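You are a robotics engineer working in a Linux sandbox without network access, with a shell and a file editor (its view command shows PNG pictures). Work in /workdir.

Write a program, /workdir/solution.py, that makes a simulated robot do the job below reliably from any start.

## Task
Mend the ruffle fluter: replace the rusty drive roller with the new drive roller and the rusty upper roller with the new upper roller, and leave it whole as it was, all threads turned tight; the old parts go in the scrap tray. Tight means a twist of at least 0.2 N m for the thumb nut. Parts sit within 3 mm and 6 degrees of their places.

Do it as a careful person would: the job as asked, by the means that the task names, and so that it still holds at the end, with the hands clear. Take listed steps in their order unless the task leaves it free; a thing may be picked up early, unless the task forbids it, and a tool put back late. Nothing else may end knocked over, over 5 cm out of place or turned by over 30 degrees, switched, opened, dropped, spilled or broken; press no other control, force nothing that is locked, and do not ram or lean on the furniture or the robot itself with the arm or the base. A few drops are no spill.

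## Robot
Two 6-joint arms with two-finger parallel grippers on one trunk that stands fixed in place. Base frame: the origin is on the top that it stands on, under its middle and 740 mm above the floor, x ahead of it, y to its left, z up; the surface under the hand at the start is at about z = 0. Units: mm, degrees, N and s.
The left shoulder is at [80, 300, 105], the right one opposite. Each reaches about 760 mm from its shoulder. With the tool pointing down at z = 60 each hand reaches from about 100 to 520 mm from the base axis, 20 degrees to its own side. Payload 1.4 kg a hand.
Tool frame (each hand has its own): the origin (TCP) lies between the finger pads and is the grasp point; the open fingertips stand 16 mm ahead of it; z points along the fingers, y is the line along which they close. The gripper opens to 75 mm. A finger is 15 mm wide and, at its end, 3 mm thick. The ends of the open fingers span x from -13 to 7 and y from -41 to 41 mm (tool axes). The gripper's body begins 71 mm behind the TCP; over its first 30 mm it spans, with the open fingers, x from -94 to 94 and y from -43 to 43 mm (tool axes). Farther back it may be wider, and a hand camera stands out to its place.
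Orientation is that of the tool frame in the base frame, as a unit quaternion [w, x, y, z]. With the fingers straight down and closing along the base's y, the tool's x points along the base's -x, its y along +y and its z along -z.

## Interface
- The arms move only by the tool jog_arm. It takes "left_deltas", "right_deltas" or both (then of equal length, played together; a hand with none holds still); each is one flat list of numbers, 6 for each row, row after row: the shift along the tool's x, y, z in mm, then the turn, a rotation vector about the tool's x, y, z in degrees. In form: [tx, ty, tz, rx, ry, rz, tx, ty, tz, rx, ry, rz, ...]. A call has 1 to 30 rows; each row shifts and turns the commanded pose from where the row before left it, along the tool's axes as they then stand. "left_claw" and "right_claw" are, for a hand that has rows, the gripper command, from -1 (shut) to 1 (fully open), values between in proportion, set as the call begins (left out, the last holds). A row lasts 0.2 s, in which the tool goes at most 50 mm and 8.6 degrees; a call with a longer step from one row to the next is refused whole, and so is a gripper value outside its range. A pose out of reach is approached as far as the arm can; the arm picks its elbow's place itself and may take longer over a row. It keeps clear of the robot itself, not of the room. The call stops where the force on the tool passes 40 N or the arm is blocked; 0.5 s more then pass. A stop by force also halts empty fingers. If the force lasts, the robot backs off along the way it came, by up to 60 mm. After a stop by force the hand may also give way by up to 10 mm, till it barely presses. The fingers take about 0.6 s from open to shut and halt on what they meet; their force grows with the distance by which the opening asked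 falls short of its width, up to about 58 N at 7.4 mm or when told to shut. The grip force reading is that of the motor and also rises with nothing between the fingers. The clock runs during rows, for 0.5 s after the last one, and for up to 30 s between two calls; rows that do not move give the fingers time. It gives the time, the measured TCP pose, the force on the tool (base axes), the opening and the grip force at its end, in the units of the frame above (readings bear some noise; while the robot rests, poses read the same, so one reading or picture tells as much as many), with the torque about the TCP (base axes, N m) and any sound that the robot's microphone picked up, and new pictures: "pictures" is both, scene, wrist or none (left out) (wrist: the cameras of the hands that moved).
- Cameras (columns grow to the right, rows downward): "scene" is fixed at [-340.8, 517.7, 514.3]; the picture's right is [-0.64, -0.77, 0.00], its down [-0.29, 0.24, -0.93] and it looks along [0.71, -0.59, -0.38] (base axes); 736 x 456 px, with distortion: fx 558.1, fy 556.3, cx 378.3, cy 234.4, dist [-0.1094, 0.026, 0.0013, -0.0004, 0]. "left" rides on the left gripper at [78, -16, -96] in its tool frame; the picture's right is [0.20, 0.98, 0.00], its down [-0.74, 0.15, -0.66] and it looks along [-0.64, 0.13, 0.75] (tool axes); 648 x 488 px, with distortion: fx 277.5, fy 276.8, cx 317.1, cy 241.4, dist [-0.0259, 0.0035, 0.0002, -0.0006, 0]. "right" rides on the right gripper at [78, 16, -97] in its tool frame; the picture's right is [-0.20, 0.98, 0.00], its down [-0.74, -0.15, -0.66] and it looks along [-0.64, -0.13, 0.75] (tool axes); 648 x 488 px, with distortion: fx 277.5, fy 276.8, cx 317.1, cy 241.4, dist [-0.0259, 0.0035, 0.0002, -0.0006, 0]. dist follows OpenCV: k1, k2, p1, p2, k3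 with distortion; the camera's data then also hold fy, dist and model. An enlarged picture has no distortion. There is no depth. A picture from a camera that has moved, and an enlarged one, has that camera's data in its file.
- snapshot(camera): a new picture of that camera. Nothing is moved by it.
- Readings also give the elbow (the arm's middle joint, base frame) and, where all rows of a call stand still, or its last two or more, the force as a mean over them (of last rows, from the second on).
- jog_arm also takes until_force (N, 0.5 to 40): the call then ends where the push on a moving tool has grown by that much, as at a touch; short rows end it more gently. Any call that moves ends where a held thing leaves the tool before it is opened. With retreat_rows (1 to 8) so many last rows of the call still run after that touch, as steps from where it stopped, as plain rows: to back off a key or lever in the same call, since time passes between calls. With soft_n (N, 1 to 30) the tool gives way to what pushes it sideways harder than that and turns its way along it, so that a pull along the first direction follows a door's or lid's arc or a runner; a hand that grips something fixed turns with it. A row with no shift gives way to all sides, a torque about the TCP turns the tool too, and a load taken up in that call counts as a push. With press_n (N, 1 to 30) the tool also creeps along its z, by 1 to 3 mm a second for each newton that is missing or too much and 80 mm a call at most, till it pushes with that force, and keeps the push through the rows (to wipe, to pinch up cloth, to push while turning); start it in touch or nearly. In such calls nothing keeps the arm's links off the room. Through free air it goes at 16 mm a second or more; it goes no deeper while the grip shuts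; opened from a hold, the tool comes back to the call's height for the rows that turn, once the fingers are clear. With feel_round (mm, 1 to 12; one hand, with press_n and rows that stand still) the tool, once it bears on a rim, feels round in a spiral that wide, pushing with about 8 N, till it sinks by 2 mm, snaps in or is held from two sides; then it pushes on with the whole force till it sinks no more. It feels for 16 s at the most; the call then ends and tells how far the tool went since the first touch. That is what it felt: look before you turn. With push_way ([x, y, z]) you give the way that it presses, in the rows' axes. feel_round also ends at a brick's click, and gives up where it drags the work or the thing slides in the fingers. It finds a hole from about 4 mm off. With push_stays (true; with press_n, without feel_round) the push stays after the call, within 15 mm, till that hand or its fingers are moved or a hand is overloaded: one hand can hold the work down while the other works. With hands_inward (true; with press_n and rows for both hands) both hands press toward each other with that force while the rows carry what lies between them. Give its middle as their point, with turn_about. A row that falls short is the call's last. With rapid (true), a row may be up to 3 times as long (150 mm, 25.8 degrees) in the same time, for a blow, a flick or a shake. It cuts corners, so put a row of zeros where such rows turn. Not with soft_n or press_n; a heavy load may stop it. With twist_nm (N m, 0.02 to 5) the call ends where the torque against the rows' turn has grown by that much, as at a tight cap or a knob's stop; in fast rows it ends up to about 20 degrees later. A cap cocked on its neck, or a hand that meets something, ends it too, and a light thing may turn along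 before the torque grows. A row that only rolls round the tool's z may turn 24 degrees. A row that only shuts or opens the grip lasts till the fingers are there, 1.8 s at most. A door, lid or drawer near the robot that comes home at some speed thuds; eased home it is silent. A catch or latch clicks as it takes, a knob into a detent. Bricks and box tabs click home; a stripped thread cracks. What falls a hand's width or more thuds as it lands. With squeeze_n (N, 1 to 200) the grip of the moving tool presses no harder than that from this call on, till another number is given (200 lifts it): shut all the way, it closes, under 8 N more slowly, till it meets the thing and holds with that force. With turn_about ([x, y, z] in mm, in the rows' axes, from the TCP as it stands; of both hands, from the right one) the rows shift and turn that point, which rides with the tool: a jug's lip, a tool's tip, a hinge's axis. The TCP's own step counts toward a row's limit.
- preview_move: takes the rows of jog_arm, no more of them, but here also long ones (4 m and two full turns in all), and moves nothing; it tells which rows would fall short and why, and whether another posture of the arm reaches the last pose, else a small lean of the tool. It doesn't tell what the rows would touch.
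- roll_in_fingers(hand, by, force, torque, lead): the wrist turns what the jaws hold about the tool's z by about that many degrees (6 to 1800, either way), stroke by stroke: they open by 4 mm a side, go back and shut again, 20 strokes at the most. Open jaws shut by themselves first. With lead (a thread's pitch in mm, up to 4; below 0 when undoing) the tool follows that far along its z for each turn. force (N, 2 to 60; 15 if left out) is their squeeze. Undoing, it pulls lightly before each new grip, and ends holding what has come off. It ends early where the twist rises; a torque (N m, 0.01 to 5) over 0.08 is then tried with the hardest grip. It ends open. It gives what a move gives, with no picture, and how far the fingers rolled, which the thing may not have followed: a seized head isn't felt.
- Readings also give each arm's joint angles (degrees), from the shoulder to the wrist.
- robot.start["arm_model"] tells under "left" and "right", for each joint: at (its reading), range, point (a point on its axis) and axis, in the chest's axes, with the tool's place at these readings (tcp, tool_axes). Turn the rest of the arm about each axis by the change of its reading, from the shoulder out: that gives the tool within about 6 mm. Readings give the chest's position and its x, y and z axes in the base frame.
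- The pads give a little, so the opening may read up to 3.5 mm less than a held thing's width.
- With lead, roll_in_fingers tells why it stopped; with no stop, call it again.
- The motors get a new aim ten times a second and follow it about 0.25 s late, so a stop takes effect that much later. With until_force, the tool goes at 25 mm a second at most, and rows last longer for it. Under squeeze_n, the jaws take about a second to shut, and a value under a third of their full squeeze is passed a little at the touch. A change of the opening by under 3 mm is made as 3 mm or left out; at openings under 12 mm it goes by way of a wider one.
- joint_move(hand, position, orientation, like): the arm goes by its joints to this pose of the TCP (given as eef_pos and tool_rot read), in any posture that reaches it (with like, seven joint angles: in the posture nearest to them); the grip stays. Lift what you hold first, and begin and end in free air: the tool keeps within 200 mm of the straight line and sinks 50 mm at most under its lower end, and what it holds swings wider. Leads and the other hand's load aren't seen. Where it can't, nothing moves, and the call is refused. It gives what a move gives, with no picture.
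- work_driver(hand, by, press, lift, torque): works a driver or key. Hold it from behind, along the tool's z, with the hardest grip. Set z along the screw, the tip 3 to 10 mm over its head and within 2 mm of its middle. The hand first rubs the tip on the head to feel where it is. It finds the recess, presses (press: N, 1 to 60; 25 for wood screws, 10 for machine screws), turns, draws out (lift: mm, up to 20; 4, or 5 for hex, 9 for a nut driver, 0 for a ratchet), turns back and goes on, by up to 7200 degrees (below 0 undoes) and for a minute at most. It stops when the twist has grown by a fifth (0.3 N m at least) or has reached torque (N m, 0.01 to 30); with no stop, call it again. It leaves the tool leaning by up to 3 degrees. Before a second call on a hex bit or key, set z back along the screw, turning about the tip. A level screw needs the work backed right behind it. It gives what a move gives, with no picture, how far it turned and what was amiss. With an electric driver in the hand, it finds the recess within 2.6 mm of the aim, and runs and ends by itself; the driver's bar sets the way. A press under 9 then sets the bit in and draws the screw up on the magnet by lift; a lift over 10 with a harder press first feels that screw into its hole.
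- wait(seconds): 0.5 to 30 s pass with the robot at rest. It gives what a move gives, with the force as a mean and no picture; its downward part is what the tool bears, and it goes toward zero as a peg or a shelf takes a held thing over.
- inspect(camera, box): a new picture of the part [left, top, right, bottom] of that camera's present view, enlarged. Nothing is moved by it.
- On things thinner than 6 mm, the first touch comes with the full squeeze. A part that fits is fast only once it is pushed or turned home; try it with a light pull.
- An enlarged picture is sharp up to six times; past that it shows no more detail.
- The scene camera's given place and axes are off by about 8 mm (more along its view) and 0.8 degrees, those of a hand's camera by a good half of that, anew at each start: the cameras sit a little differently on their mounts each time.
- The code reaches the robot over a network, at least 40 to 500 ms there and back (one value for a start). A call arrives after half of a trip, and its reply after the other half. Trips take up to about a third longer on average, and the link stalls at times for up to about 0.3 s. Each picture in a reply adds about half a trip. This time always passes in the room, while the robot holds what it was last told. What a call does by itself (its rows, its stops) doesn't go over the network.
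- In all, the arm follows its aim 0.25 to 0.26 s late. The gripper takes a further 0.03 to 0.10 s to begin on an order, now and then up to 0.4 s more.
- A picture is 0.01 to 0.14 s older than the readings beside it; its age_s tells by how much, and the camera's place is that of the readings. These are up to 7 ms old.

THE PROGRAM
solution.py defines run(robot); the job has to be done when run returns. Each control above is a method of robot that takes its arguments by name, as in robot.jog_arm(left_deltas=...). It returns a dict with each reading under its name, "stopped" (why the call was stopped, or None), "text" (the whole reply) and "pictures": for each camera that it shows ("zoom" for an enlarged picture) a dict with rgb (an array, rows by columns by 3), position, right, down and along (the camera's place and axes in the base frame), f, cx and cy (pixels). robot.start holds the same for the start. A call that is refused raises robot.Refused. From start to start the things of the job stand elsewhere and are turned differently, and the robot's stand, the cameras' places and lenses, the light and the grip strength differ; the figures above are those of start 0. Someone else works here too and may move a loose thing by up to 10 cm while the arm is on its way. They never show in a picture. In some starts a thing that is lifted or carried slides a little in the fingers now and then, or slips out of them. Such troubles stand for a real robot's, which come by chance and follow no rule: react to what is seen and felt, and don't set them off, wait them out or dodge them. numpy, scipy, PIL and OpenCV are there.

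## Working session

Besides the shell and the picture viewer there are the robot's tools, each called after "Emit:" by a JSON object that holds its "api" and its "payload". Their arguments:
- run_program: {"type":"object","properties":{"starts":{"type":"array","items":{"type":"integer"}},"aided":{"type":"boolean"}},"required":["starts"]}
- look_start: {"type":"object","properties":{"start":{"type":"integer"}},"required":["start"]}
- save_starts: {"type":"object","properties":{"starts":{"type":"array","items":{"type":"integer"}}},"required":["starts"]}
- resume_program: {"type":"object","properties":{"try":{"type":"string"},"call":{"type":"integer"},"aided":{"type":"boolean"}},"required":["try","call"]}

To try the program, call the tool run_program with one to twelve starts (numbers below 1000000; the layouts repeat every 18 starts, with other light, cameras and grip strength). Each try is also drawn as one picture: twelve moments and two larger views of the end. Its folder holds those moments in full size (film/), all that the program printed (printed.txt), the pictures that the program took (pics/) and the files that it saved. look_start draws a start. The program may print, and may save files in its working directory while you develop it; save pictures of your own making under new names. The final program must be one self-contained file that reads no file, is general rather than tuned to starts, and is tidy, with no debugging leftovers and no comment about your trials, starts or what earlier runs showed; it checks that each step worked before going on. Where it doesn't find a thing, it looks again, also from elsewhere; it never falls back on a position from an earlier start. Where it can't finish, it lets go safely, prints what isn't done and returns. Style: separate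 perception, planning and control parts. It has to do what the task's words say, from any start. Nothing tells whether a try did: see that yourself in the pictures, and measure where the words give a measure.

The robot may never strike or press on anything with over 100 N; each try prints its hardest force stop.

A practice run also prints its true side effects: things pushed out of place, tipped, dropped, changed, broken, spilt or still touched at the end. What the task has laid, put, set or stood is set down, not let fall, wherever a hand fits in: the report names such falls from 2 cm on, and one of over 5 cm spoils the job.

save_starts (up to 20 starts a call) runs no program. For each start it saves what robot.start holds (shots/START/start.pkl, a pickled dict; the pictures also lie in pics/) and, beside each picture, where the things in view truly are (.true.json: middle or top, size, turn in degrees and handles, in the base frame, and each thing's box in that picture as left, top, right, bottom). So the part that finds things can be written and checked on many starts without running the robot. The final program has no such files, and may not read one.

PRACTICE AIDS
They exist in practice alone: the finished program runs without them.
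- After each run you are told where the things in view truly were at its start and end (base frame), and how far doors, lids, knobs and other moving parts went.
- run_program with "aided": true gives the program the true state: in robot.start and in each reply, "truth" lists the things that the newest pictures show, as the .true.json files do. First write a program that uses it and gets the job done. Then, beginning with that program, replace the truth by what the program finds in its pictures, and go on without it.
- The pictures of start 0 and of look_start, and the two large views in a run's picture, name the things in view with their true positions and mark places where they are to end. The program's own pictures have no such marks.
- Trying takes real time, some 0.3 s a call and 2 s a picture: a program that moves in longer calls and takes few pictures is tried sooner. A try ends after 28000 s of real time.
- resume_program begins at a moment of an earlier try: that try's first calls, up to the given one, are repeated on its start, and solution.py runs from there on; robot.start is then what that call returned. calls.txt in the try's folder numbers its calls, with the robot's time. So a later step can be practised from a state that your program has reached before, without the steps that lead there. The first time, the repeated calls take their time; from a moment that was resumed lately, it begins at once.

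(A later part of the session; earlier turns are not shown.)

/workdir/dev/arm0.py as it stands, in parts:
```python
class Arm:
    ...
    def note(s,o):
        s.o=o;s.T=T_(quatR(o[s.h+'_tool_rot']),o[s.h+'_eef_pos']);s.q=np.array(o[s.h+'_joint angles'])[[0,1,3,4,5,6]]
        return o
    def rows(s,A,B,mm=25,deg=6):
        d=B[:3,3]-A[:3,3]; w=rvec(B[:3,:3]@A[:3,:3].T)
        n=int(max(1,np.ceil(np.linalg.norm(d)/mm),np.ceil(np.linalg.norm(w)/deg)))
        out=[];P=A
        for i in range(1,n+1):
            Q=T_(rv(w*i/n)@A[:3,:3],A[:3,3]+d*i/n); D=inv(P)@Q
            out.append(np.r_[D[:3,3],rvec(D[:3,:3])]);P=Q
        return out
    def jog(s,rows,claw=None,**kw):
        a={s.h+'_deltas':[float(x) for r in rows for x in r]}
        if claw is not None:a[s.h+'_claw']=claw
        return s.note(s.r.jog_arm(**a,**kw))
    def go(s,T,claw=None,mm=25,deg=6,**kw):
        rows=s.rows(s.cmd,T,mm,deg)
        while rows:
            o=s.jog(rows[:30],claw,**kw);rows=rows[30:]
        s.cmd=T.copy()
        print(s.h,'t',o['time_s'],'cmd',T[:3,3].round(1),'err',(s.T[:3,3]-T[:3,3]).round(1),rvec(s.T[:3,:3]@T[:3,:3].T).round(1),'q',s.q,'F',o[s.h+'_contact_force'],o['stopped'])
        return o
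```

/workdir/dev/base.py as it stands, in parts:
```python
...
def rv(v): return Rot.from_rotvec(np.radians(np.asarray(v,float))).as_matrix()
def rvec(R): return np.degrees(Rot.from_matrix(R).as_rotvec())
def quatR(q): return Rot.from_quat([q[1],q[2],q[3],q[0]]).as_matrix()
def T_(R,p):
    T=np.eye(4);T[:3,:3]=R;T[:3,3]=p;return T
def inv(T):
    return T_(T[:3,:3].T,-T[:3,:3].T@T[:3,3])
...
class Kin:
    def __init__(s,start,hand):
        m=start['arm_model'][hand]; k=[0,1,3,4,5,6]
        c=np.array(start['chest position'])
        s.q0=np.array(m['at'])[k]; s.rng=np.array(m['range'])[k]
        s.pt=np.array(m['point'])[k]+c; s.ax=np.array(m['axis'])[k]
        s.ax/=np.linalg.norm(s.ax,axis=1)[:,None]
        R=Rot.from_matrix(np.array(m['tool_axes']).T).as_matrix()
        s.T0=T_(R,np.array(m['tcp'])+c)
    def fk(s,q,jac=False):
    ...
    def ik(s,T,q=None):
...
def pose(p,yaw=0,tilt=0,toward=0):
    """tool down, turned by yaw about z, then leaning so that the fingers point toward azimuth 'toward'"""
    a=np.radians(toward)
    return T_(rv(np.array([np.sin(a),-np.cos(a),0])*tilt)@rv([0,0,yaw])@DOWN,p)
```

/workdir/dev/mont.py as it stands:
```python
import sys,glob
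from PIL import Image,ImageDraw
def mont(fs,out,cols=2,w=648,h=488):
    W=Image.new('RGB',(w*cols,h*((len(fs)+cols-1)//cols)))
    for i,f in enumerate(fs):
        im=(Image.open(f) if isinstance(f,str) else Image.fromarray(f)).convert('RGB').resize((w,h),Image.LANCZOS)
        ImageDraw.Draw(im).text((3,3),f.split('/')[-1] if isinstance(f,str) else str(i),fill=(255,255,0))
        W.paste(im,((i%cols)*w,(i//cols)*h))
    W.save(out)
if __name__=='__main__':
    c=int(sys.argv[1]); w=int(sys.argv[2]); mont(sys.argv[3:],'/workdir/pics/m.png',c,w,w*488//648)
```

Emit:
{"api": "run_program", "payload": {"starts": [11]}}

```text
start 11: the program ran to its end; ended at 66 s after 48 calls; force stops 0; side effects: none; picture: runs/005_start11/film.png
truly, at the start (base frame, mm): new drive roller middle [268.0, 269.0, 35.0], turned 173.0 degrees; new upper roller middle [349.0, 269.0, 35.0], turned 173.0 degrees; fluter yoke middle [310.0, 0.0, 101.0], turned -90.0 degrees; thumb nut middle [289.0, 74.0, 112.0], turned -90.0 degrees; thumb nut middle [331.0, -74.0, 112.0], turned -90.0 degrees; rusty drive roller middle [310.0, -10.0, 52.0], turned 179.0 degrees; rusty upper roller middle [310.0, 0.0, 80.0], turned -177.0 degrees; scrap tray top [310.0, -290.0, 4.0], turned -90.0 degrees; roller cradle middle [308.0, 274.0, 19.0], turned -97.0 degrees; scrap tray middle [310.0, -290.0, 15.0], turned -90.0 degrees; leaflet middle [623.0, -44.0, 133.0], turned -103.0 degrees; fabric remnant middle [345.0, 610.0, 15.0], turned -88.0 degrees; fabric remnant middle [345.0, -610.0, 15.0], turned -93.0 degrees; fabric remnant middle [625.0, -610.0, 15.0], turned -87.0 degrees; fabric remnant middle [625.0, 610.0, 15.0], turned -91.0 degrees
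truly, at the end (base frame, mm): new drive roller middle [268.0, 269.0, 35.0], turned 173.0 degrees; new upper roller middle [349.0, 269.0, 35.0], turned 173.0 degrees; fluter yoke middle [310.0, 0.0, 101.0], turned -90.0 degrees; thumb nut middle [289.0, 74.0, 112.0], turned -90.0 degrees; thumb nut middle [331.0, -74.0, 112.0], turned -90.0 degrees; rusty drive roller middle [310.0, -10.0, 52.0], turned 179.0 degrees; rusty upper roller middle [310.0, 0.0, 80.0], turned -177.0 degrees; scrap tray top [310.0, -290.0, 4.0], turned -90.0 degrees; roller cradle middle [308.0, 274.0, 19.0], turned -97.0 degrees; scrap tray middle [310.0, -290.0, 15.0], turned -90.0 degrees; leaflet middle [623.0, -44.0, 133.0], turned -103.0 degrees; fabric remnant middle [345.0, 610.0, 15.0], turned -88.0 degrees
left t 2.0 cmd [280. 260. 170.] err [ 3.9 -0.5 -0.3] [-0.6 -0.7 -0.4] q [ 8.8 -4.6 98.1 80.8 90.3  8.5] F [5.2, 1.3, 4.5] None
left t 3.5 cmd [310. 300. 130.] err [-2.2 -1.6  3.6] [ 0.3 -0.5  0.2] q [ 0.4  3.8 98.6 77.1 90.3  0.7] F [2.6, -0.8, 3.7] None
left t 8.4 cmd [330. 290. 130.] err [-1.4  0.7 -0.4] [0.  0.5 0.8] q [  9.2   5.4  97.9  77.2  90.  -50. ] F [-2.1, 0.4, -1.9] None
left t 15.2 cmd [300. 270. 130.] err [ 2.1 -1.1 -0.7] [ 0.1  0.2 -0.8] q [ -1.4  -1.5 105.1  76.6  90.1  57.8] F [4.6, 0.1, 1.9] None
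left t 20.2 cmd [280. 260. 170.] err [ 1.  -0.3 -4.6] [-0.4  0.5  0.6] q [ 8.7 -4.2 98.9 81.  90.3  9.3] F [0.2, 0.1, -2.6] None
left t 22.9 cmd [300.  80. 180.] err [-2.4  5.   0.3] [ 0.5  0.2 -0.1] q [36.8 10.7 79.7 80.1 88.8 36.8] F [1.4, -0.1, 2.2] None
left t 26.3 cmd [330.  20. 190.] err [-3.8  4.9  0.5] [ 0.5  0.7 -0.4] q [41.  17.9 69.1 75.9 88.5 40.9] F [-5.5, 5.9, -4.9] None
left t 32.1 cmd [310.  20. 190.] err [-0.3  0.  -2.8] [0.1 0.9 0.6] q [ 53.2  16.3  71.9  74.7  92.  -36.5] F [3.8, -4.3, 3.6] None
left t 37.2 cmd [290.  30. 190.] err [ 0.6  0.3 -2.1] [0.3 0.7 0.7] q [ 58.4   2.8  90.5  69.8  93.9 -91.3] F [3.5, -4.6, 4.5] None
left t 45.0 cmd [280. 260. 170.] err [ 3.5 -1.3  0. ] [ 0.4 -0.6 -0.8] q [ 9.8 -4.4 97.8 81.2 91.3  8.9] F [1.0, -1.9, 1.9] None
right t 47.1 cmd [ 280. -260.  170.] err [3.4 1.1 0. ] [ 0.8 -0.4  0. ] q [ 8.7 -4.5 97.9 81.1 90.   8.8] F [3.2, -0.4, 0.9] None
right t 49.7 cmd [320. -80. 180.] err [-2.4 -4.2  0.5] [-0.8  0.2  0.1] q [34.9 12.9 77.  78.9 88.4 34.9] F [0.6, 0.0, 0.0] None
right t 53.1 cmd [330. -20. 190.] err [-2.6 -1.2  1.3] [0.  0.5 0.2] q [41.2 18.3 68.4 75.7 88.5 41.3] F [-4.8, -6.2, -5.8] None
right t 58.9 cmd [310. -20. 190.] err [ 0.2  0.1 -3.1] [-0.3  1.1 -0.8] q [ 53.1  16.7  71.4  75.   92.  -36.4] F [3.4, 4.9, 2.7] None
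right t 64.0 cmd [290. -30. 190.] err [ 0.8  1.  -1.5] [-0.3  1.1 -0.8] q [ 58.4   3.2  89.9  70.2  93.7 -91.3] F [2.4, 2.9, 2.7] None
```

```bash
cd /workdir; python3 -c "
import sys;sys.path.insert(0,'dev')
from mont import *
import numpy as np
fs=sorted(glob.glob('runs/005_start11/pics/*zoom.png'))
mont([np.array(Image.open(f).convert('RGB'))[::-1,::-1].copy() for f in [fs[i] for i in (0,1,3,4,5,6,7,9,10)]],'pics/m.png',3,600,452)
"
```

```text
(no output)
```

View /workdir/pics/m.png

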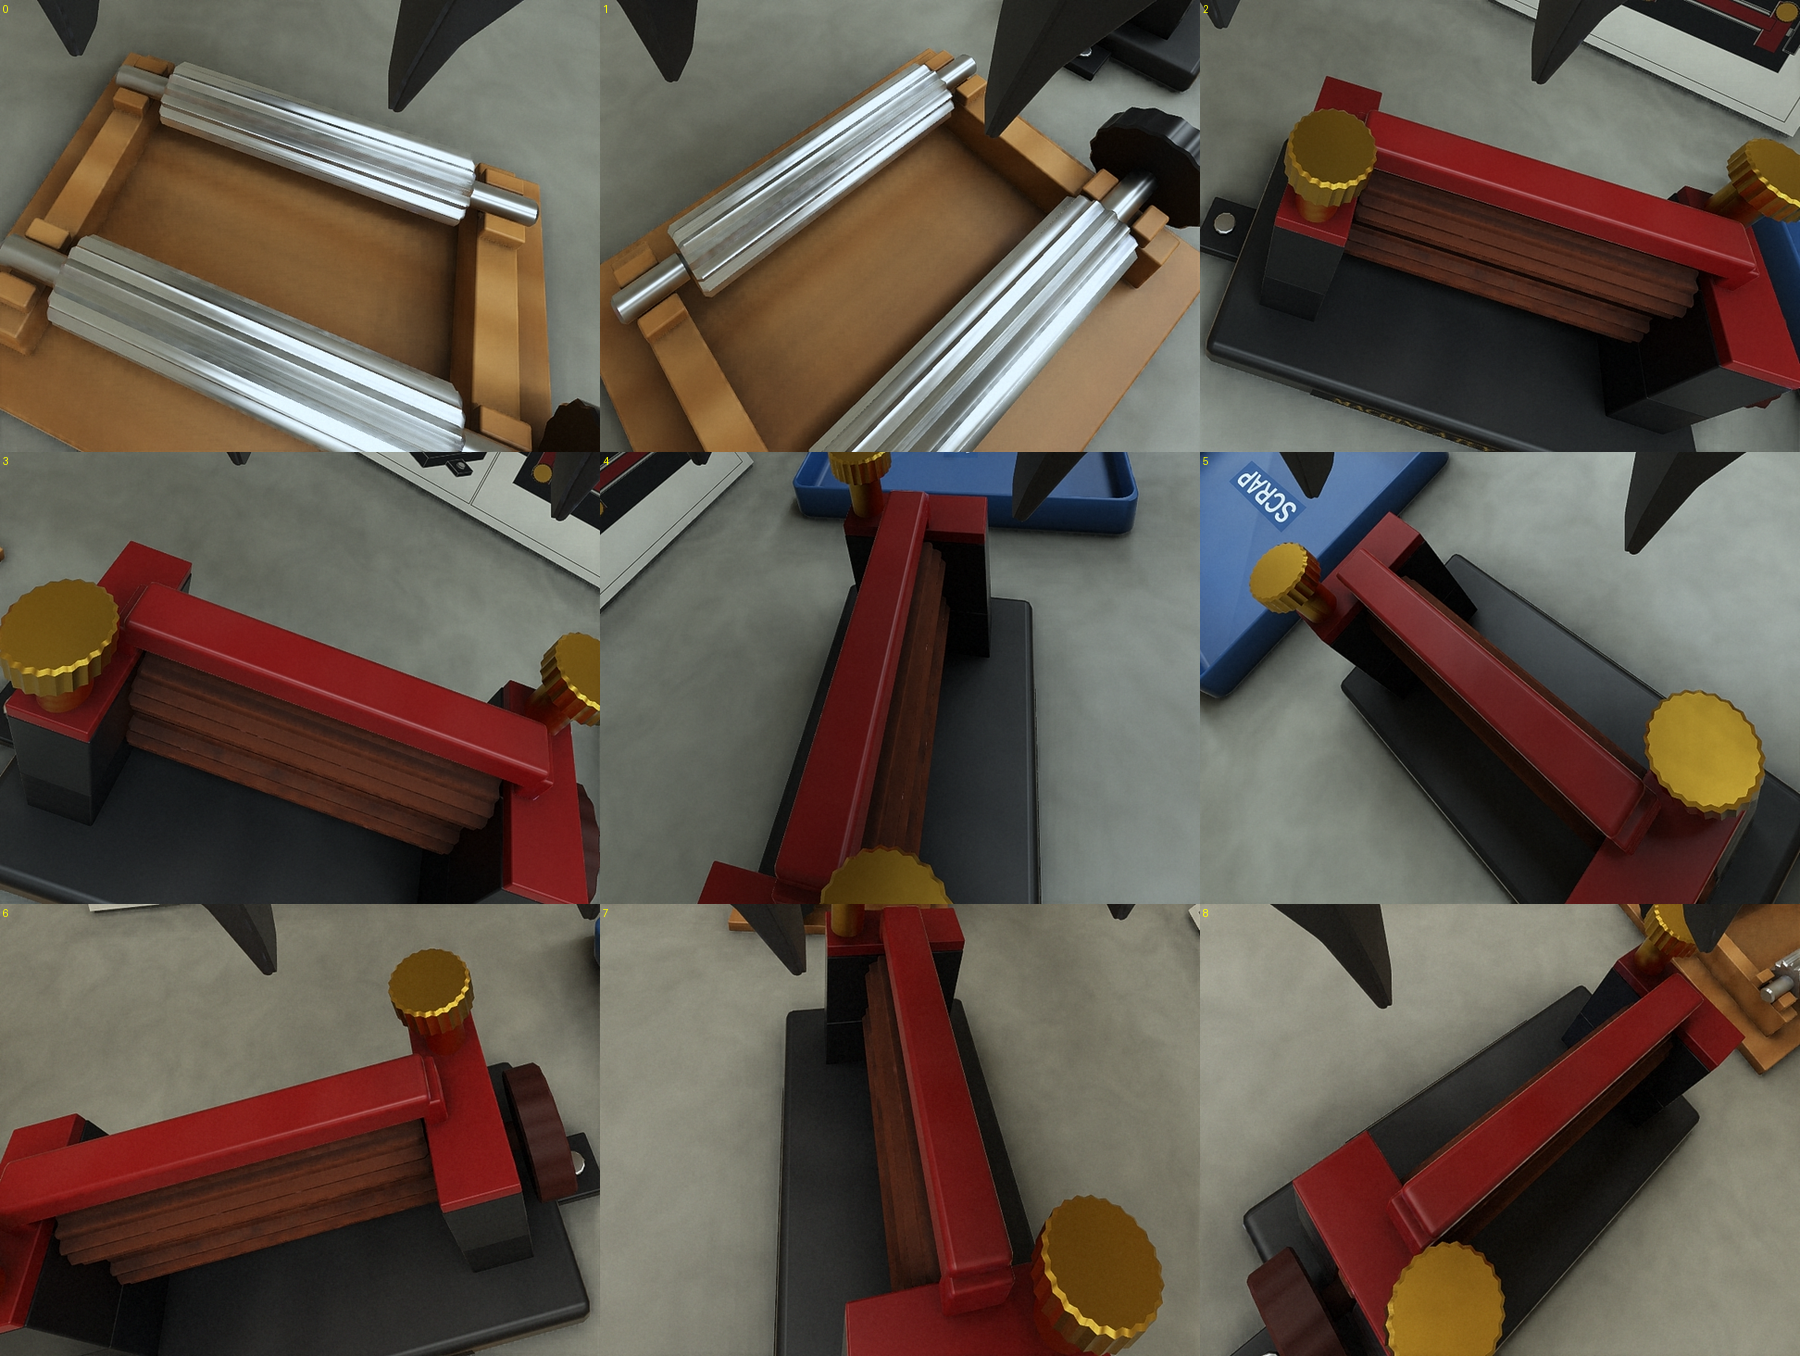

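```bash
cd /workdir/dev; cat > e4.py <<'E'
def run(robot):
    L=Arm(robot,'left');R=Arm(robot,'right')
    L.go(pose([280,260,170],0,5,0))
    T0=pose([289,74,150],-40,2,-45)
    L.go(T0)
    q0=L.kin.ik(T0,L.q);print('q0',q0.round(2),'fk err',(L.kin.fk(L.q)[:3,3]-L.T[:3,3]).round(2),rvec(L.kin.fk(L.q)[:3,:3]@L.T[:3,:3].T).round(2))
    sg=np.array([1,-1,-1,-1,1,1.])
    for d in [0,0,.3,.6,.9,1.2,1.5,1.8,2.1,2.1,1.8,1.5,1.2,.9,.6,.3,0,-.3,-.6,-.6,2.1,2.1,-.6]:
        T=L.kin.fk(q0+d*sg)
        o=L.jog(L.rows(L.cmd,T));L.cmd=T
        qq=L.kin.ik(L.T,L.q)
        print(d,((qq-q0)*sg).round(2),o['left_contact_force'])
    o=robot.wait(seconds=5);L.note(o);print(((L.kin.ik(L.T,L.q)-q0)*sg).round(2))
    print(robot.preview_move(left_deltas=[0,0,-100,0,0,0])['text'])
    print([x for x in dir(robot) if x[0]!='_'])
E
cat base.py arm0.py e4.py > ../solution.py
```

```text
(no output)
```

Emit:
{"api": "run_program", "payload": {"starts": [11]}}

```text
start 11: the program ran to its end; ended at 38 s after 27 calls; force stops 0; side effects: none; picture: runs/006_start11/film.png
truly, at the start (base frame, mm): new drive roller middle [268.0, 269.0, 35.0], turned 173.0 degrees; new upper roller middle [349.0, 269.0, 35.0], turned 173.0 degrees; fluter yoke middle [310.0, 0.0, 101.0], turned -90.0 degrees; thumb nut middle [289.0, 74.0, 112.0], turned -90.0 degrees; thumb nut middle [331.0, -74.0, 112.0], turned -90.0 degrees; rusty drive roller middle [310.0, -10.0, 52.0], turned 179.0 degrees; rusty upper roller middle [310.0, 0.0, 80.0], turned -177.0 degrees; scrap tray top [310.0, -290.0, 4.0], turned -90.0 degrees; roller cradle middle [308.0, 274.0, 19.0], turned -97.0 degrees; scrap tray middle [310.0, -290.0, 15.0], turned -90.0 degrees; leaflet middle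 [623.0, -44.0, 133.0], turned -103.0 degrees; fabric remnant middle [345.0, 610.0, 15.0], turned -88.0 degrees; fabric remnant middle [345.0, -610.0, 15.0], turned -93.0 degrees; fabric remnant middle [625.0, -610.0, 15.0], turned -87.0 degrees; fabric remnant middle [625.0, 610.0, 15.0], turned -91.0 degrees
truly, at the end (base frame, mm): new drive roller middle [268.0, 269.0, 35.0], turned 173.0 degrees; new upper roller middle [349.0, 269.0, 35.0], turned 173.0 degrees; fluter yoke middle [310.0, 0.0, 101.0], turned -90.0 degrees; thumb nut middle [289.0, 74.0, 112.0], turned -90.0 degrees; rusty drive roller middle [310.0, -10.0, 52.0], turned 179.0 degrees; rusty upper roller middle [310.0, 0.0, 80.0], turned -177.0 degrees; scrap tray top [310.0, -290.0, 4.0], turned -90.0 degrees; scrap tray middle [310.0, -290.0, 15.0], turned -90.0 degrees; roller cradle middle [308.0, 274.0, 19.0], turned -97.0 degrees; leaflet middle [623.0, -44.0, 133.0], turned -103.0 degrees; fabric remnant middle [345.0, -610.0, 15.0], turned -93.0 degrees; fabric remnant middle [625.0, -610.0, 15.0], turned -87.0 degrees
left t 2.0 cmd [280. 260. 170.] err [ 3.7 -1.  -0.2] [-0.7 -0.8 -0. ] q [ 8.8 -4.8 98.2 80.7 90.2  8.8] F [3.8, 0.9, 3.2] None
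left t 4.6 cmd [289.  74. 150.] err [ 0.2  2.1 -1. ] [-0.2 -0.3  0.8] q [43.7 18.7 76.9 82.1 90.1  4.5] F [2.7, -0.6, 1.7] None
q0 [44.04 19.35 75.87 82.78 89.97  4.03] fk err [0.19 0.17 0.13] [ 0.08  0.01 -0.04]
0 [-0.32  0.62 -1.05  0.69  0.04  0.52] [-2.0, 2.0, -0.4]
0 [-0.31  0.61 -1.03  0.68  0.04  0.54] [-1.5, 1.4, -0.6]
0.3 [ 0.04  0.65 -0.73  0.71  0.08  0.41] [-5.0, 5.5, -4.5]
0.6 [ 0.39  0.58 -0.01  0.67  0.12  0.51] [-2.2, 3.5, -2.5]
0.9 [0.67 0.74 0.05 0.87 0.58 0.63] [-1.7, 3.4, -2.5]
1.2 [0.9  0.74 0.53 0.9  0.58 0.75] [-2.1, 2.0, -2.5]
1.5 [1.17 0.95 0.61 1.44 1.   1.21] [2.9, -0.8, 0.4]
1.8 [1.36 1.06 1.02 1.53 1.04 1.25] [0.0, 2.4, -2.9]
2.1 [1.71 1.46 1.33 1.94 1.64 1.91] [4.2, -1.4, 0.0]
2.1 [1.71 1.33 1.49 1.81 1.59 1.81] [1.3, -0.1, -1.5]
1.8 [1.63 1.25 1.6  1.74 1.69 1.83] [-2.3, 1.4, -3.2]
1.5 [1.65 1.29 1.55 1.75 1.69 1.86] [2.5, -3.3, 2.7]
1.2 [1.42 1.23 1.41 1.53 1.46 1.54] [3.2, -6.0, 3.6]
0.9 [1.22 1.35 0.66 1.52 1.5  1.34] [5.1, -4.2, 3.4]
0.6 [0.91 1.26 0.41 1.48 1.18 1.2 ] [-2.1, 0.0, 1.0]
0.3 [0.73 0.97 0.15 1.01 0.93 0.67] [0.0, -2.5, 1.7]
0 [0.27 0.64 0.2  0.6  0.47 0.48] [-1.0, -0.8, 1.6]
-0.3 [-0.08  0.57 -0.26  0.52  0.16  0.04] [-4.1, 1.7, -1.8]
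-0.6 [-0.41  0.27 -0.61  0.23 -0.26 -0.18] [-2.9, 2.9, -1.2]
-0.6 [-0.43  0.27 -0.61  0.23 -0.26 -0.2 ] [-0.7, -0.7, 0.3]
2.1 [1.61 1.3  1.52 1.61 1.47 1.57] [3.7, -4.1, 1.1]
2.1 [1.64 1.37 1.64 1.59 1.42 1.6 ] [1.3, 0.3, -1.0]
-0.6 [-0.23  0.45 -0.51  0.3  -0.22 -0.  ] [-1.2, 0.5, 1.6]
[-0.24  0.4  -0.52  0.22 -0.17 -0.01]
left hand would fall short: row 1 (row 1: joint 4 at its end (1 is at the shoulder); short by 82.0 mm and 0.0 degrees; no clear posture reaches the last pose from here; it does with the tool turned by [3.0, -30.0, 0.0] degrees about the base axes)
['Refused', 'start']
```

```bash
cd /workdir/dev; cat > vis0.py <<'E'
from base import *
from collections import namedtuple
PALETTE={'table':(130,128,115),'black':(32,32,32),'red':(125,25,28),'brass':(135,98,25),'steel':(175,175,170),'rust':(78,38,26),'wood':(155,103,52),'blue':(38,75,125),'finger':(38,38,36),'knob':(50,26,22)}
MATS=list(PALETTE)
def logcol(rgb):
    l=np.log(np.asarray(rgb,np.float32)+12)
    return np.stack([l.mean(-1),1.5*(l[...,0]-l[...,1]),1.0*(l[...,1]-l[...,2])],-1)
SHADE=logcol(np.array([PALETTE[m] for m in MATS]))
Solid=namedtuple('Solid','rod T half mat bevel')
def box(x,y,z,mat,bevel=0.):
    b=np.array([x,y,z],float)
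    return Solid(False,T_(np.eye(3),b.mean(1)),np.abs(b[:,1]-b[:,0])/2,MATS.index(mat),bevel)
def rod(axis,at,span,dia,mat):
    if axis=='z': T=T_(np.eye(3),[at[0],at[1],np.mean(span)])
    else: T=T_(rv([90,0,0]),[at[0],np.mean(span),at[1]])
    return Solid(True,T,np.array([dia/2,dia/2,abs(span[1]-span[0])/2]),MATS.index(mat),0.)
def moved(solids,T): return [s._replace(T=T@s.T) for s in solids]
def cast(solids,D):
    """rays from the origin along D: nearest hit's scale and solid"""
    best=np.full(len(D),np.inf);who=np.full(len(D),-1)
    for i,s in enumerate(solids):
        R=s.T[:3,:3];o=-s.T[:3,3]@R;d=D@R;d[np.abs(d)<1e-12]=1e-12
        a=(-s.half-o)/d;b=(s.half-o)/d;lo=np.minimum(a,b);hi=np.maximum(a,b)
        if s.rod:
            A=d[:,0]**2+d[:,1]**2;B=d[:,:2]@o[:2];disc=B*B-A*(o[:2]@o[:2]-s.half[0]**2);r=np.sqrt(np.maximum(disc,0))
            t0=np.maximum(lo[:,2],(-B-r)/A);t1=np.where(disc>0,np.minimum(hi[:,2],(-B+r)/A),-1)
        else: t0=lo.max(1);t1=hi.min(1)
        hit=(t0<t1)&(t0>0)&(t0<best);best[hit]=t0[hit];who[hit]=i
    return best,who
def outline(s,step):
    """edge points of a solid seen from the origin: unit coordinates, tangents, bevel shift"""
    R=s.T[:3,:3];o=-s.T[:3,3]@R;U=[];Tn=[];Sh=[]
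    def along(h): n=max(2,int(2*h/step));return (np.arange(n)+.5)/n*2-1
    if s.rod:
        a=np.linspace(0,2*np.pi,max(16,int(2*np.pi*s.half[0]/step)),endpoint=False);c,n=np.cos(a),np.sin(a)
        for e in(-1,1): U.append(np.c_[c,n,e+0*a]);Tn.append(np.c_[-n,c,0*a])
        dist=np.hypot(o[0],o[1])
        if dist>s.half[0]:
            for e in(-1,1):
                b=np.arctan2(o[1],o[0])+e*np.arccos(s.half[0]/dist);t=along(s.half[2])
                U.append(np.c_[np.cos(b)+0*t,np.sin(b)+0*t,t]);Tn.append(np.c_[0*t,0*t,1+0*t])
        U=np.vstack(U);return U,np.vstack(Tn),0*U
    for k in range(3):
        i,j=(k+1)%3,(k+2)%3;t=along(s.half[k])*(1-s.bevel/s.half[k])
        for a in(-1,1):
            for b in(-1,1):
                fi,fj=a*o[i]>s.half[i],b*o[j]>s.half[j]
                if fi==fj: continue
                u=np.zeros((len(t),3));u[:,k]=t;u[:,i]=a;u[:,j]=b
                e=np.eye(3)[k];w=np.zeros(3);w[i]=a;w[j]=b
                n=np.cross(e,w*s.half-o);n*=np.sign(n@w)/np.linalg.norm(n)
                U.append(u);Tn.append(np.tile(e,(len(t),1)));Sh.append(np.tile(n*s.bevel*(1-n@w),(len(t),1)))
    if not U: return np.zeros((0,3)),np.zeros((0,3)),np.zeros((0,3))
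    return np.vstack(U),np.vstack(Tn),np.vstack(Sh)
class View:
    def __init__(s,pic):
        rgb=np.asarray(pic['rgb']);s.f=pic['f'];s.c=np.array([pic['cx'],pic['cy']],float)
        if 'dist' in pic:
            K=np.array([[pic['f'],0,pic['cx']],[0,pic['fy'],pic['cy']],[0,0,1.]]);K2=K.copy();K2[1,1]=s.f
            mx,my=cv2.initUndistortRectifyMap(K,np.asarray(pic['dist'],float),None,K2,rgb.shape[1::-1],cv2.CV_32FC1)
            rgb=cv2.remap(rgb,mx,my,cv2.INTER_LINEAR,borderMode=cv2.BORDER_REPLICATE)
        s.rgb=rgb;s.size=np.array(rgb.shape[1::-1])
        R=Rot.from_matrix(np.c_[pic['right'],pic['down'],pic['along']]).as_matrix();s.T=T_(R,pic['position'])
        s.L={}
    def blur(s,sig):
        if sig not in s.L: s.L[sig]=cv2.GaussianBlur(logcol(s.rgb),(0,0),sig)
        return s.L[sig]
    def px(s,P): return s.f*P[...,:2]/P[...,2:]+s.c
    def ray(s,uv): return np.c_[(uv-s.c)/s.f,np.ones(len(uv))]
def edges(v,solids,others,step=2.5,side=1.0):
    o=[outline(s,step) for s in solids]
    idx=np.concatenate([np.full(len(u),i) for i,(u,_,_) in enumerate(o)])
    U=np.vstack([u for u,_,_ in o]);Sh=np.vstack([h for _,_,h in o])
    P0=np.vstack([(u*s.half)@s.T[:3,:3].T+s.T[:3,3] for (u,_,_),s in zip(o,solids)])
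    P=P0+np.vstack([h@s.T[:3,:3].T for (_,_,h),s in zip(o,solids)])
    Tn=np.vstack([t@s.T[:3,:3].T for (_,t,_),s in zip(o,solids)])
    uv=v.px(P);k=(P[:,2]>15)&(uv>3).all(1)&(uv<v.size-4).all(1)
    P,P0,Tn,uv,idx,U,Sh=P[k],P0[k],Tn[k],uv[k],idx[k],U[k],Sh[k]
    t=v.px(P+.01*Tn)-uv;t/=np.linalg.norm(t,axis=1)[:,None]+1e-12;n=np.c_[t[:,1],-t[:,0]]
    every=solids+others;mat=np.array([s.mat for s in every]+[0])
    d=(side*v.f/P[:,2])[:,None];uv0=v.px(P0)
    dist,who=cast(every,np.vstack([P0,v.ray(uv0-n*d),v.ray(uv0+n*d)]));dist=dist.reshape(3,-1);who=who.reshape(3,-1)
    a,b=mat[who[1]],mat[who[2]];fin=MATS.index('finger')
    k=(dist[0]>1-.4/P[:,2])&(a!=b)&((who[1]==idx)|(who[2]==idx))&(a!=fin)&(b!=fin)
    step=SHADE[b]-SHADE[a]
    return dict(P=P[k],uv=uv[k],n=n[k],step=step[k],idx=idx[k],U=U[k],Sh=Sh[k],a=a[k],b=b[k])
def profiles(v,E,reach,sig):
    k=np.arange(-reach-1,reach+2,dtype=np.float32)
    xy=(E['uv'][:,None]+k[None,:,None]*E['n'][:,None]).astype(np.float32)
    I=cv2.remap(v.blur(sig),xy[...,0],xy[...,1],cv2.INTER_LINEAR,borderMode=cv2.BORDER_REPLICATE)
    G=(I[:,2:]-I[:,:-2])*(1.25*np.hypot(sig,1))
    m=np.linalg.norm(E['step'],axis=1);u=E['step']/m[:,None]
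    g=np.einsum('nkc,nc->nk',G,u);cos=g/(np.linalg.norm(G,axis=2)+1e-6)
    return np.maximum(g,0)/m[:,None]*np.clip(cos,0,1)**2
def peaks(S):
    c=S[:,1:-1];l=S[:,:-2];r=S[:,2:];pk=(c>l)&(c>=r)&(c>.08)
    at=np.arange(c.shape[1])-(c.shape[1]-1)/2+np.where(pk,.5*(l-r)/np.minimum(l+r-2*c,-1e-9),0)
    return at,np.where(pk,np.tanh(c*2),0)
def fit(v,solids,T,others=(),sd=(10,10,10,5,5,5),reaches=(8,4,2,1.5),T0=None):
    T0=T.copy() if T0 is None else T0;others=list(others)
    W0=np.diag(1/np.r_[sd[:3],np.radians(sd[3:])]**2)
    for reach in reaches:
        E=edges(v,moved(solids,T),others)
        if len(E['P'])<12: return T,0,None
        P=E['P'];scale=v.f/np.median(P[:,2]);r=int(max(4,reach*scale))
        at,st=peaks(profiles(v,E,r,1.0 if r<14 else 2.0))
        g=np.c_[E['n'],-(E['n']*P[:,:2]).sum(1)/P[:,2]]*(v.f/P[:,2:])
        g=g@T[:3,:3];Pl=(P-T[:3,3])@T[:3,:3];J=np.c_[g,np.cross(Pl,g)]
        D=inv(T0)@T;x0=np.r_[D[:3,3],np.radians(rvec(D[:3,:3]))];x=np.zeros(6);rows=np.arange(len(P))
        for s_ in np.geomspace(r*.7,max(1,r*.2),6):
            res=at-(J@x)[:,None];w=st/(1+(res/s_)**2)**2;j=w.argmax(1);w=w[rows,j]/(s_**2+ (.5*scale)**2)
            H=(J.T*w)@J+W0;x=np.linalg.solve(H,(J.T*w)@at[rows,j]-W0@x0)
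        T=T@T_(rv(np.degrees(x[3:])),x[:3])
    res=at[rows,j]-J@x;E['res']=res;E['hit']=E['uv']+at[rows,j][:,None]*E['n'];E['ok']=(st[rows,j]>.2)&(np.abs(res)<max(1.2,.6*scale));E['cov']=np.linalg.inv(H);E['st']=st[rows,j]
    return T,E['ok'].mean(),E
def slide(v,solids,T,others=(),reach=40):
    """best shift of the outline across the picture"""
    E=edges(v,moved(solids,T),list(others),4)
    if len(E['P'])<12: return T,0
    z=np.median(E['P'][:,2]);scale=v.f/z;sig=float(max(1,round(scale*1.2)));L=v.blur(sig)
    gx=cv2.Sobel(L,cv2.CV_32F,1,0)/8;gy=cv2.Sobel(L,cv2.CV_32F,0,1)/8
    k=np.arange(-reach*scale,reach*scale+1,sig*1.5);sh=np.stack(np.meshgrid(k,k),-1).reshape(-1,2)
    xy=(E['uv'][:,None]+sh[None]).astype(np.float32)
    G=cv2.remap(gx,xy[...,0],xy[...,1],cv2.INTER_NEAREST)*E['n'][:,:1,None]+cv2.remap(gy,xy[...,0],xy[...,1],cv2.INTER_NEAREST)*E['n'][:,1:,None]
    m=np.linalg.norm(E['step'],axis=1);g=np.einsum('nkc,nc->nk',G,E['step']/m[:,None]);cos=np.clip(g/(np.linalg.norm(G,axis=2)+1e-6),0,1)
    S=np.tanh(np.maximum(g,0)*2.5*sig/m[:,None]*2*cos**2).mean(0);b=S.argmax()
    c=E['uv'].mean(0)[None];a=v.ray(c)[0];d=v.ray(c+sh[b])[0];w=np.cross(a,d)/np.linalg.norm(a)/np.linalg.norm(d)
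    return T_(rv(np.degrees(w)),[0,0,0])@T,S[b]
def draw(v,solids,T,others=(),E=None,k=1):
    im=cv2.resize(v.rgb,None,fx=k,fy=k,interpolation=cv2.INTER_CUBIC)
    for p in edges(v,moved(solids,T),list(others),1.5)['uv']: cv2.circle(im,tuple(((p+.5)*k*8-4).astype(int)),8,(0,255,255),-1,cv2.LINE_AA,3)
    return im
E
cat > dims0.py <<'E'
from vis0 import *
from mont import mont
D=dict(bx=48,by=100,bz=14,px=30,py0=63,py1=85,pz=89,plx=30,ply0=63,ply1=85,barx=8,bary=70,barz=101,nd=25.5,nz=119,ns=13,tabx=12,taby=120,tabz=5,scy=110,scd=9,scz=8,kn0=93,kn1=105,ry=60,rd=27,rsy=72)
def model(D):
    g=type('o',(),D);S=[box((-g.bx,g.bx),(-g.by,g.by),(0,g.bz),'black',2.5),box((-g.barx,g.barx),(-g.bary,g.bary),(g.barz,113),'red',1.5)]
    for e in(-1,1):
        S+=[box((-g.px,g.px),(e*g.py0,e*g.py1),(g.bz,g.pz),'black',.5),box((-g.plx,g.plx),(e*g.ply0,e*g.ply1),(89,95),'red',.5),
            box((-8,8),(e*64,e*g.rsy),(95,107),'red',1),
            rod('z',(-21*e,74*e),(95,g.nz),g.ns,'brass'),rod('z',(-21*e,74*e),(g.nz,129),g.nd,'brass'),
            box((-g.tabx,g.tabx),(e*90,e*g.taby),(0,g.tabz),'black',.5),rod('z',(0,e*g.scy),(g.tabz,g.scz),g.scd,'steel')]
    S+=[rod('y',(0,z),(-g.ry,g.ry),g.rd,'rust') for z in(52,80)]+[rod('y',(0,52),(-g.kn0,-g.kn1),45,'knob')]
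    return S
if __name__=='__main__':
    log=pickle.load(open('../runs/005_start11/log.pkl','rb'))[3:]
    W=T_(np.eye(3),[310,0,0]);ims=[];Ts=[]
    for l in log:
        v=View(l['zooms'][0]);T=inv(v.T)@W;S=model(D)
        T,s=slide(v,S,T);T,q,E=fit(v,S,T);Ts.append(T)
        C=W@inv(T);print(l['hand'],round(s,2),round(q,2),(C[:3,3]-v.T[:3,3]).round(1),rvec(C[:3,:3]@v.T[:3,:3].T).round(1))
        ims.append(draw(v,S,T))
    mont([ims[i] for i in(0,1,3,4,5,7)],'../pics/m.png',3,600,452);pickle.dump(Ts,open('Ts.pkl','wb'))
E
time python3 dims0.py
```

```text
left 0.33 0.73 [-5.7 -6.3 -1.9] [-2.7 -2.3  1.5]
left 0.33 0.66 [-6.8 -6.2 -2.6] [-3.  -2.6  1.2]
left 0.31 0.7 [ -5.8 -12.3  -4. ] [-3.2 -0.1  1.2]
left 0.24 0.53 [-9.7 -2.5 -7.5] [-5.9  0.1  1.1]
right 0.66 0.66 [-3.2  2.1 -1. ] [ 1.1 -0.8  0.3]
right 0.65 0.71 [-3.5  2.6 -1.2] [ 0.9 -0.7  0.7]
right 0.43 0.52 [  2.9   0.1 -15.6] [3.3 1.6 1.7]
right 0.32 0.49 [-5.4  7.  -5. ] [-0.2  1.3  0.4]
real	0m2.567s
user	0m2.540s
sys	0m0.210s
```

View /workdir/pics/m.png

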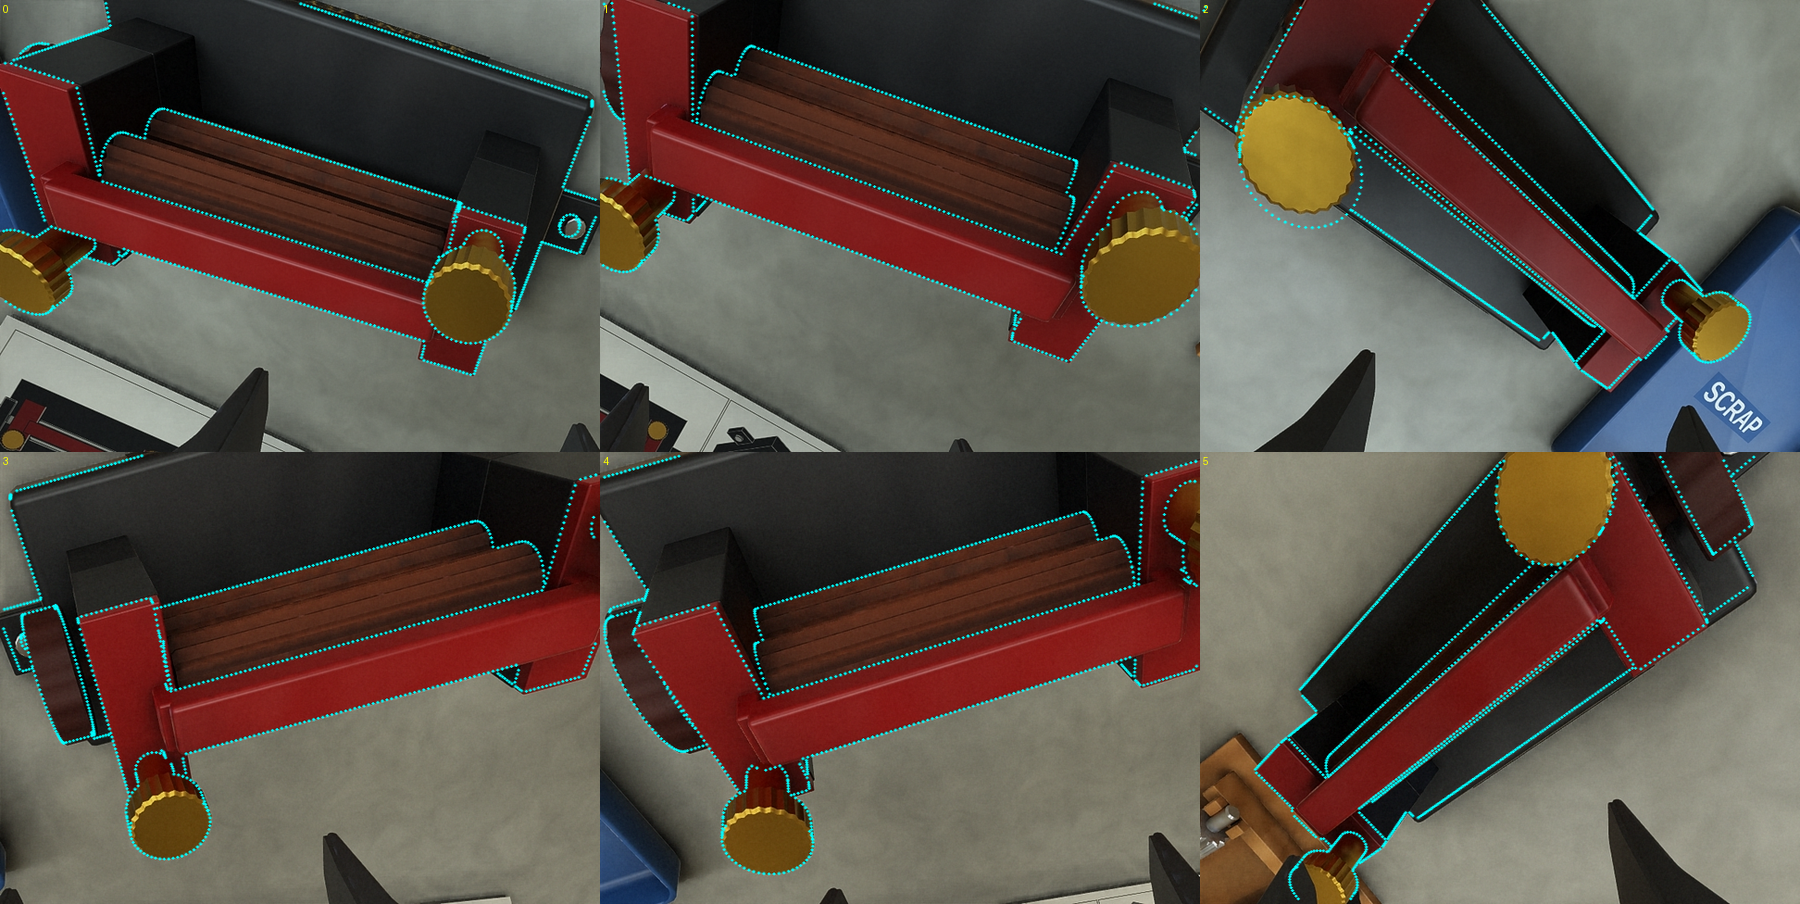

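```bash
cd /workdir/dev; cat > bundle.py <<'E'
from vis0 import *
from scipy.optimize import least_squares
def bundle(groups,Ts,model,D,free,reaches=(5,4,3,2,1.5,1.2),others=None,fixrot=False):
    """groups: list of lists of views with one camera pose"""
    D=dict(D);Ts=[T.copy() for T in Ts];x0=np.array([D[k] for k in free],float)
    for it,reach in enumerate(reaches):
        obs=[]
        for gi,g in enumerate(groups):
            for v in g:
                E=edges(v,moved(model(D),Ts[gi]),others[gi] if others else [])
                if len(E['P'])<5: continue
                sc=v.f/np.median(E['P'][:,2]);r=int(max(4,reach*sc))
                at,st=peaks(profiles(v,E,r,1.0));w=st/(1+(at/(r*.7))**2);j=w.argmax(1);i=np.arange(len(j));k=st[i,j]>.25
                obs.append((gi,v,E['idx'][k],E['U'][k],E['Sh'][k],E['n'][k],(E['uv']+at[i,j][:,None]*E['n'])[k],sc))
        def unpack(x):
            d=dict(D);d.update(zip(free,x[:len(free)]));y=x[len(free):].reshape(-1,6)
            return d,[T@T_(rv(p[3:]),p[:3]) for T,p in zip(Ts,y)]
        def res(x):
            d,TT=unpack(x);S=model(d);H=np.array([s.half for s in S]);M=np.array([s.T for s in S]);out=[]
            for gi,v,idx,U,Sh,n,hit,sc in obs:
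                P=np.einsum('nij,nj->ni',M[idx,:3,:3],U*H[idx]+Sh)+M[idx,:3,3];P=P@TT[gi][:3,:3].T+TT[gi][:3,3]
                out.append(((v.px(P)-hit)*n).sum(1))
            return np.concatenate(out+[(x[:len(free)]-x0)*.1,x[len(free):]*.05])
        r=least_squares(res,np.r_[[D[k] for k in free],np.zeros(6*len(Ts))],loss='soft_l1' if it<2 else 'cauchy',f_scale=1.0 if it<4 else .6,max_nfev=12)
        D,Ts=unpack(r.x)
    print('median res',np.median(np.abs(r.fun)).round(2),{k:round(float(D[k]),1) for k in free})
    return D,Ts
E
cat > dims1.py <<'E'
from bundle import *
from dims0 import *
log=pickle.load(open('../runs/005_start11/log.pkl','rb'))[3:];Ts=pickle.load(open('Ts.pkl','rb'))
W=T_(np.eye(3),[310,0,0])
G=[[View(l['zooms'][0]),View(l['pic'])] for l in log]
for g in G: print(np.abs(g[0].T-g[1].T).max().round(3),end=' ')
D['bx']=50;D['by']=103;D['bz']=12
free=[k for k in D if k not in('pz','plx','ply1')]
D2,Ts=bundle(G,Ts,model,D,free,(6,5,4,3,3,2,1.5,1.2))
for l,g,T in zip(log,G,Ts):
    v=g[0];C=W@inv(T);r=l['read'];h=l['hand'];Tr=T_(quatR(r[h+'_tool_rot']),r[h+'_eef_pos']);Tt=C@inv(v.T)@Tr
    print(h,(C[:3,3]-v.T[:3,3]).round(1),rvec(C[:3,:3]@v.T[:3,:3].T).round(1),'tcp',(Tt-Tr)[:3,3].round(1),'in tool',(inv(Tr)@Tt)[:3,3].round(1),rvec((inv(Tr)@Tt)[:3,:3]).round(1))
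pickle.dump(Ts,open('Ts2.pkl','wb'))
mont([draw(G[i][0],model(D2),Ts[i]) for i in(0,3,4,7)],'../pics/m.png',2,700,527)
E
time python3 dims1.py
```

```text
0.0 0.0 0.0 0.0 0.0 0.0 0.0 0.0 median res 0.47 {'bx': 49.6, 'by': 99.6, 'bz': 15.1, 'px': 29.8, 'py0': 60.9, 'py1': 85.0, 'ply0': 61.6, 'barx': 7.7, 'bary': 67.8, 'barz': 101.7, 'nd': 25.1, 'nz': 118.5, 'ns': 13.5, 'tabx': 11.8, 'taby': 121.7, 'tabz': 6.9, 'scy': 112.3, 'scd': 9.0, 'scz': 8.8, 'kn0': 91.5, 'kn1': 104.6, 'ry': 58.9, 'rd': 28.4, 'rsy': 74.7}
left [-6.7 -5.8 -3.6] [-2.9 -2.8  1.5] tcp [-2.7 -7.7  0.6] in tool [ 2.6 -7.8 -0. ] [ 2.7 -3.  -1.5]
left [-5.6 -5.4 -2.1] [-3.1 -2.1  1.1] tcp [-2.6 -7.7  1.8] in tool [ 2.3 -8.  -0.6] [ 2.9 -2.4 -1.3]
left [ -9.2 -12.6  -5.2] [-3.1 -1.3  1.3] tcp [ -5.5 -15.4   1. ] in tool [-15.3  -5.7   1.3] [-1.6 -2.8 -1.6]
left [-13.4 -10.9  -1.1] [-3.2 -1.   1.3] tcp [-10.2 -16.8   2.6] in tool [-17.2   9.8  -1.1] [-3.2 -0.4 -1.7]
right [ 0.2  1.1 -2.2] [ 1.3 -0.   0.6] tcp [ 0.3  3.9 -2.2] in tool [0.  3.6 2.7] [-1.4  0.  -0.4]
right [ 0.4  0.9 -1.9] [1.2 0.3 0.9] tcp [-0.1  3.9 -2.2] in tool [0.6 3.3 3. ] [-1.3  0.4 -0.5]
right [-3.7  7.1 -3.9] [0.2 0.6 0.7] tcp [-5.8  7.8 -3.9] in tool [-6.8  6.7  4.2] [-0.8 -0.3 -0.5]
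right [-7.7  5.7 -6.1] [0.2 0.4 0.6] tcp [-9.1  5.5 -5.6] in tool [-11.    1.4   4.7] [-0.  -0.6 -0.5]
real	0m18.753s
user	0m32.357s
sys	0m0.290s
```

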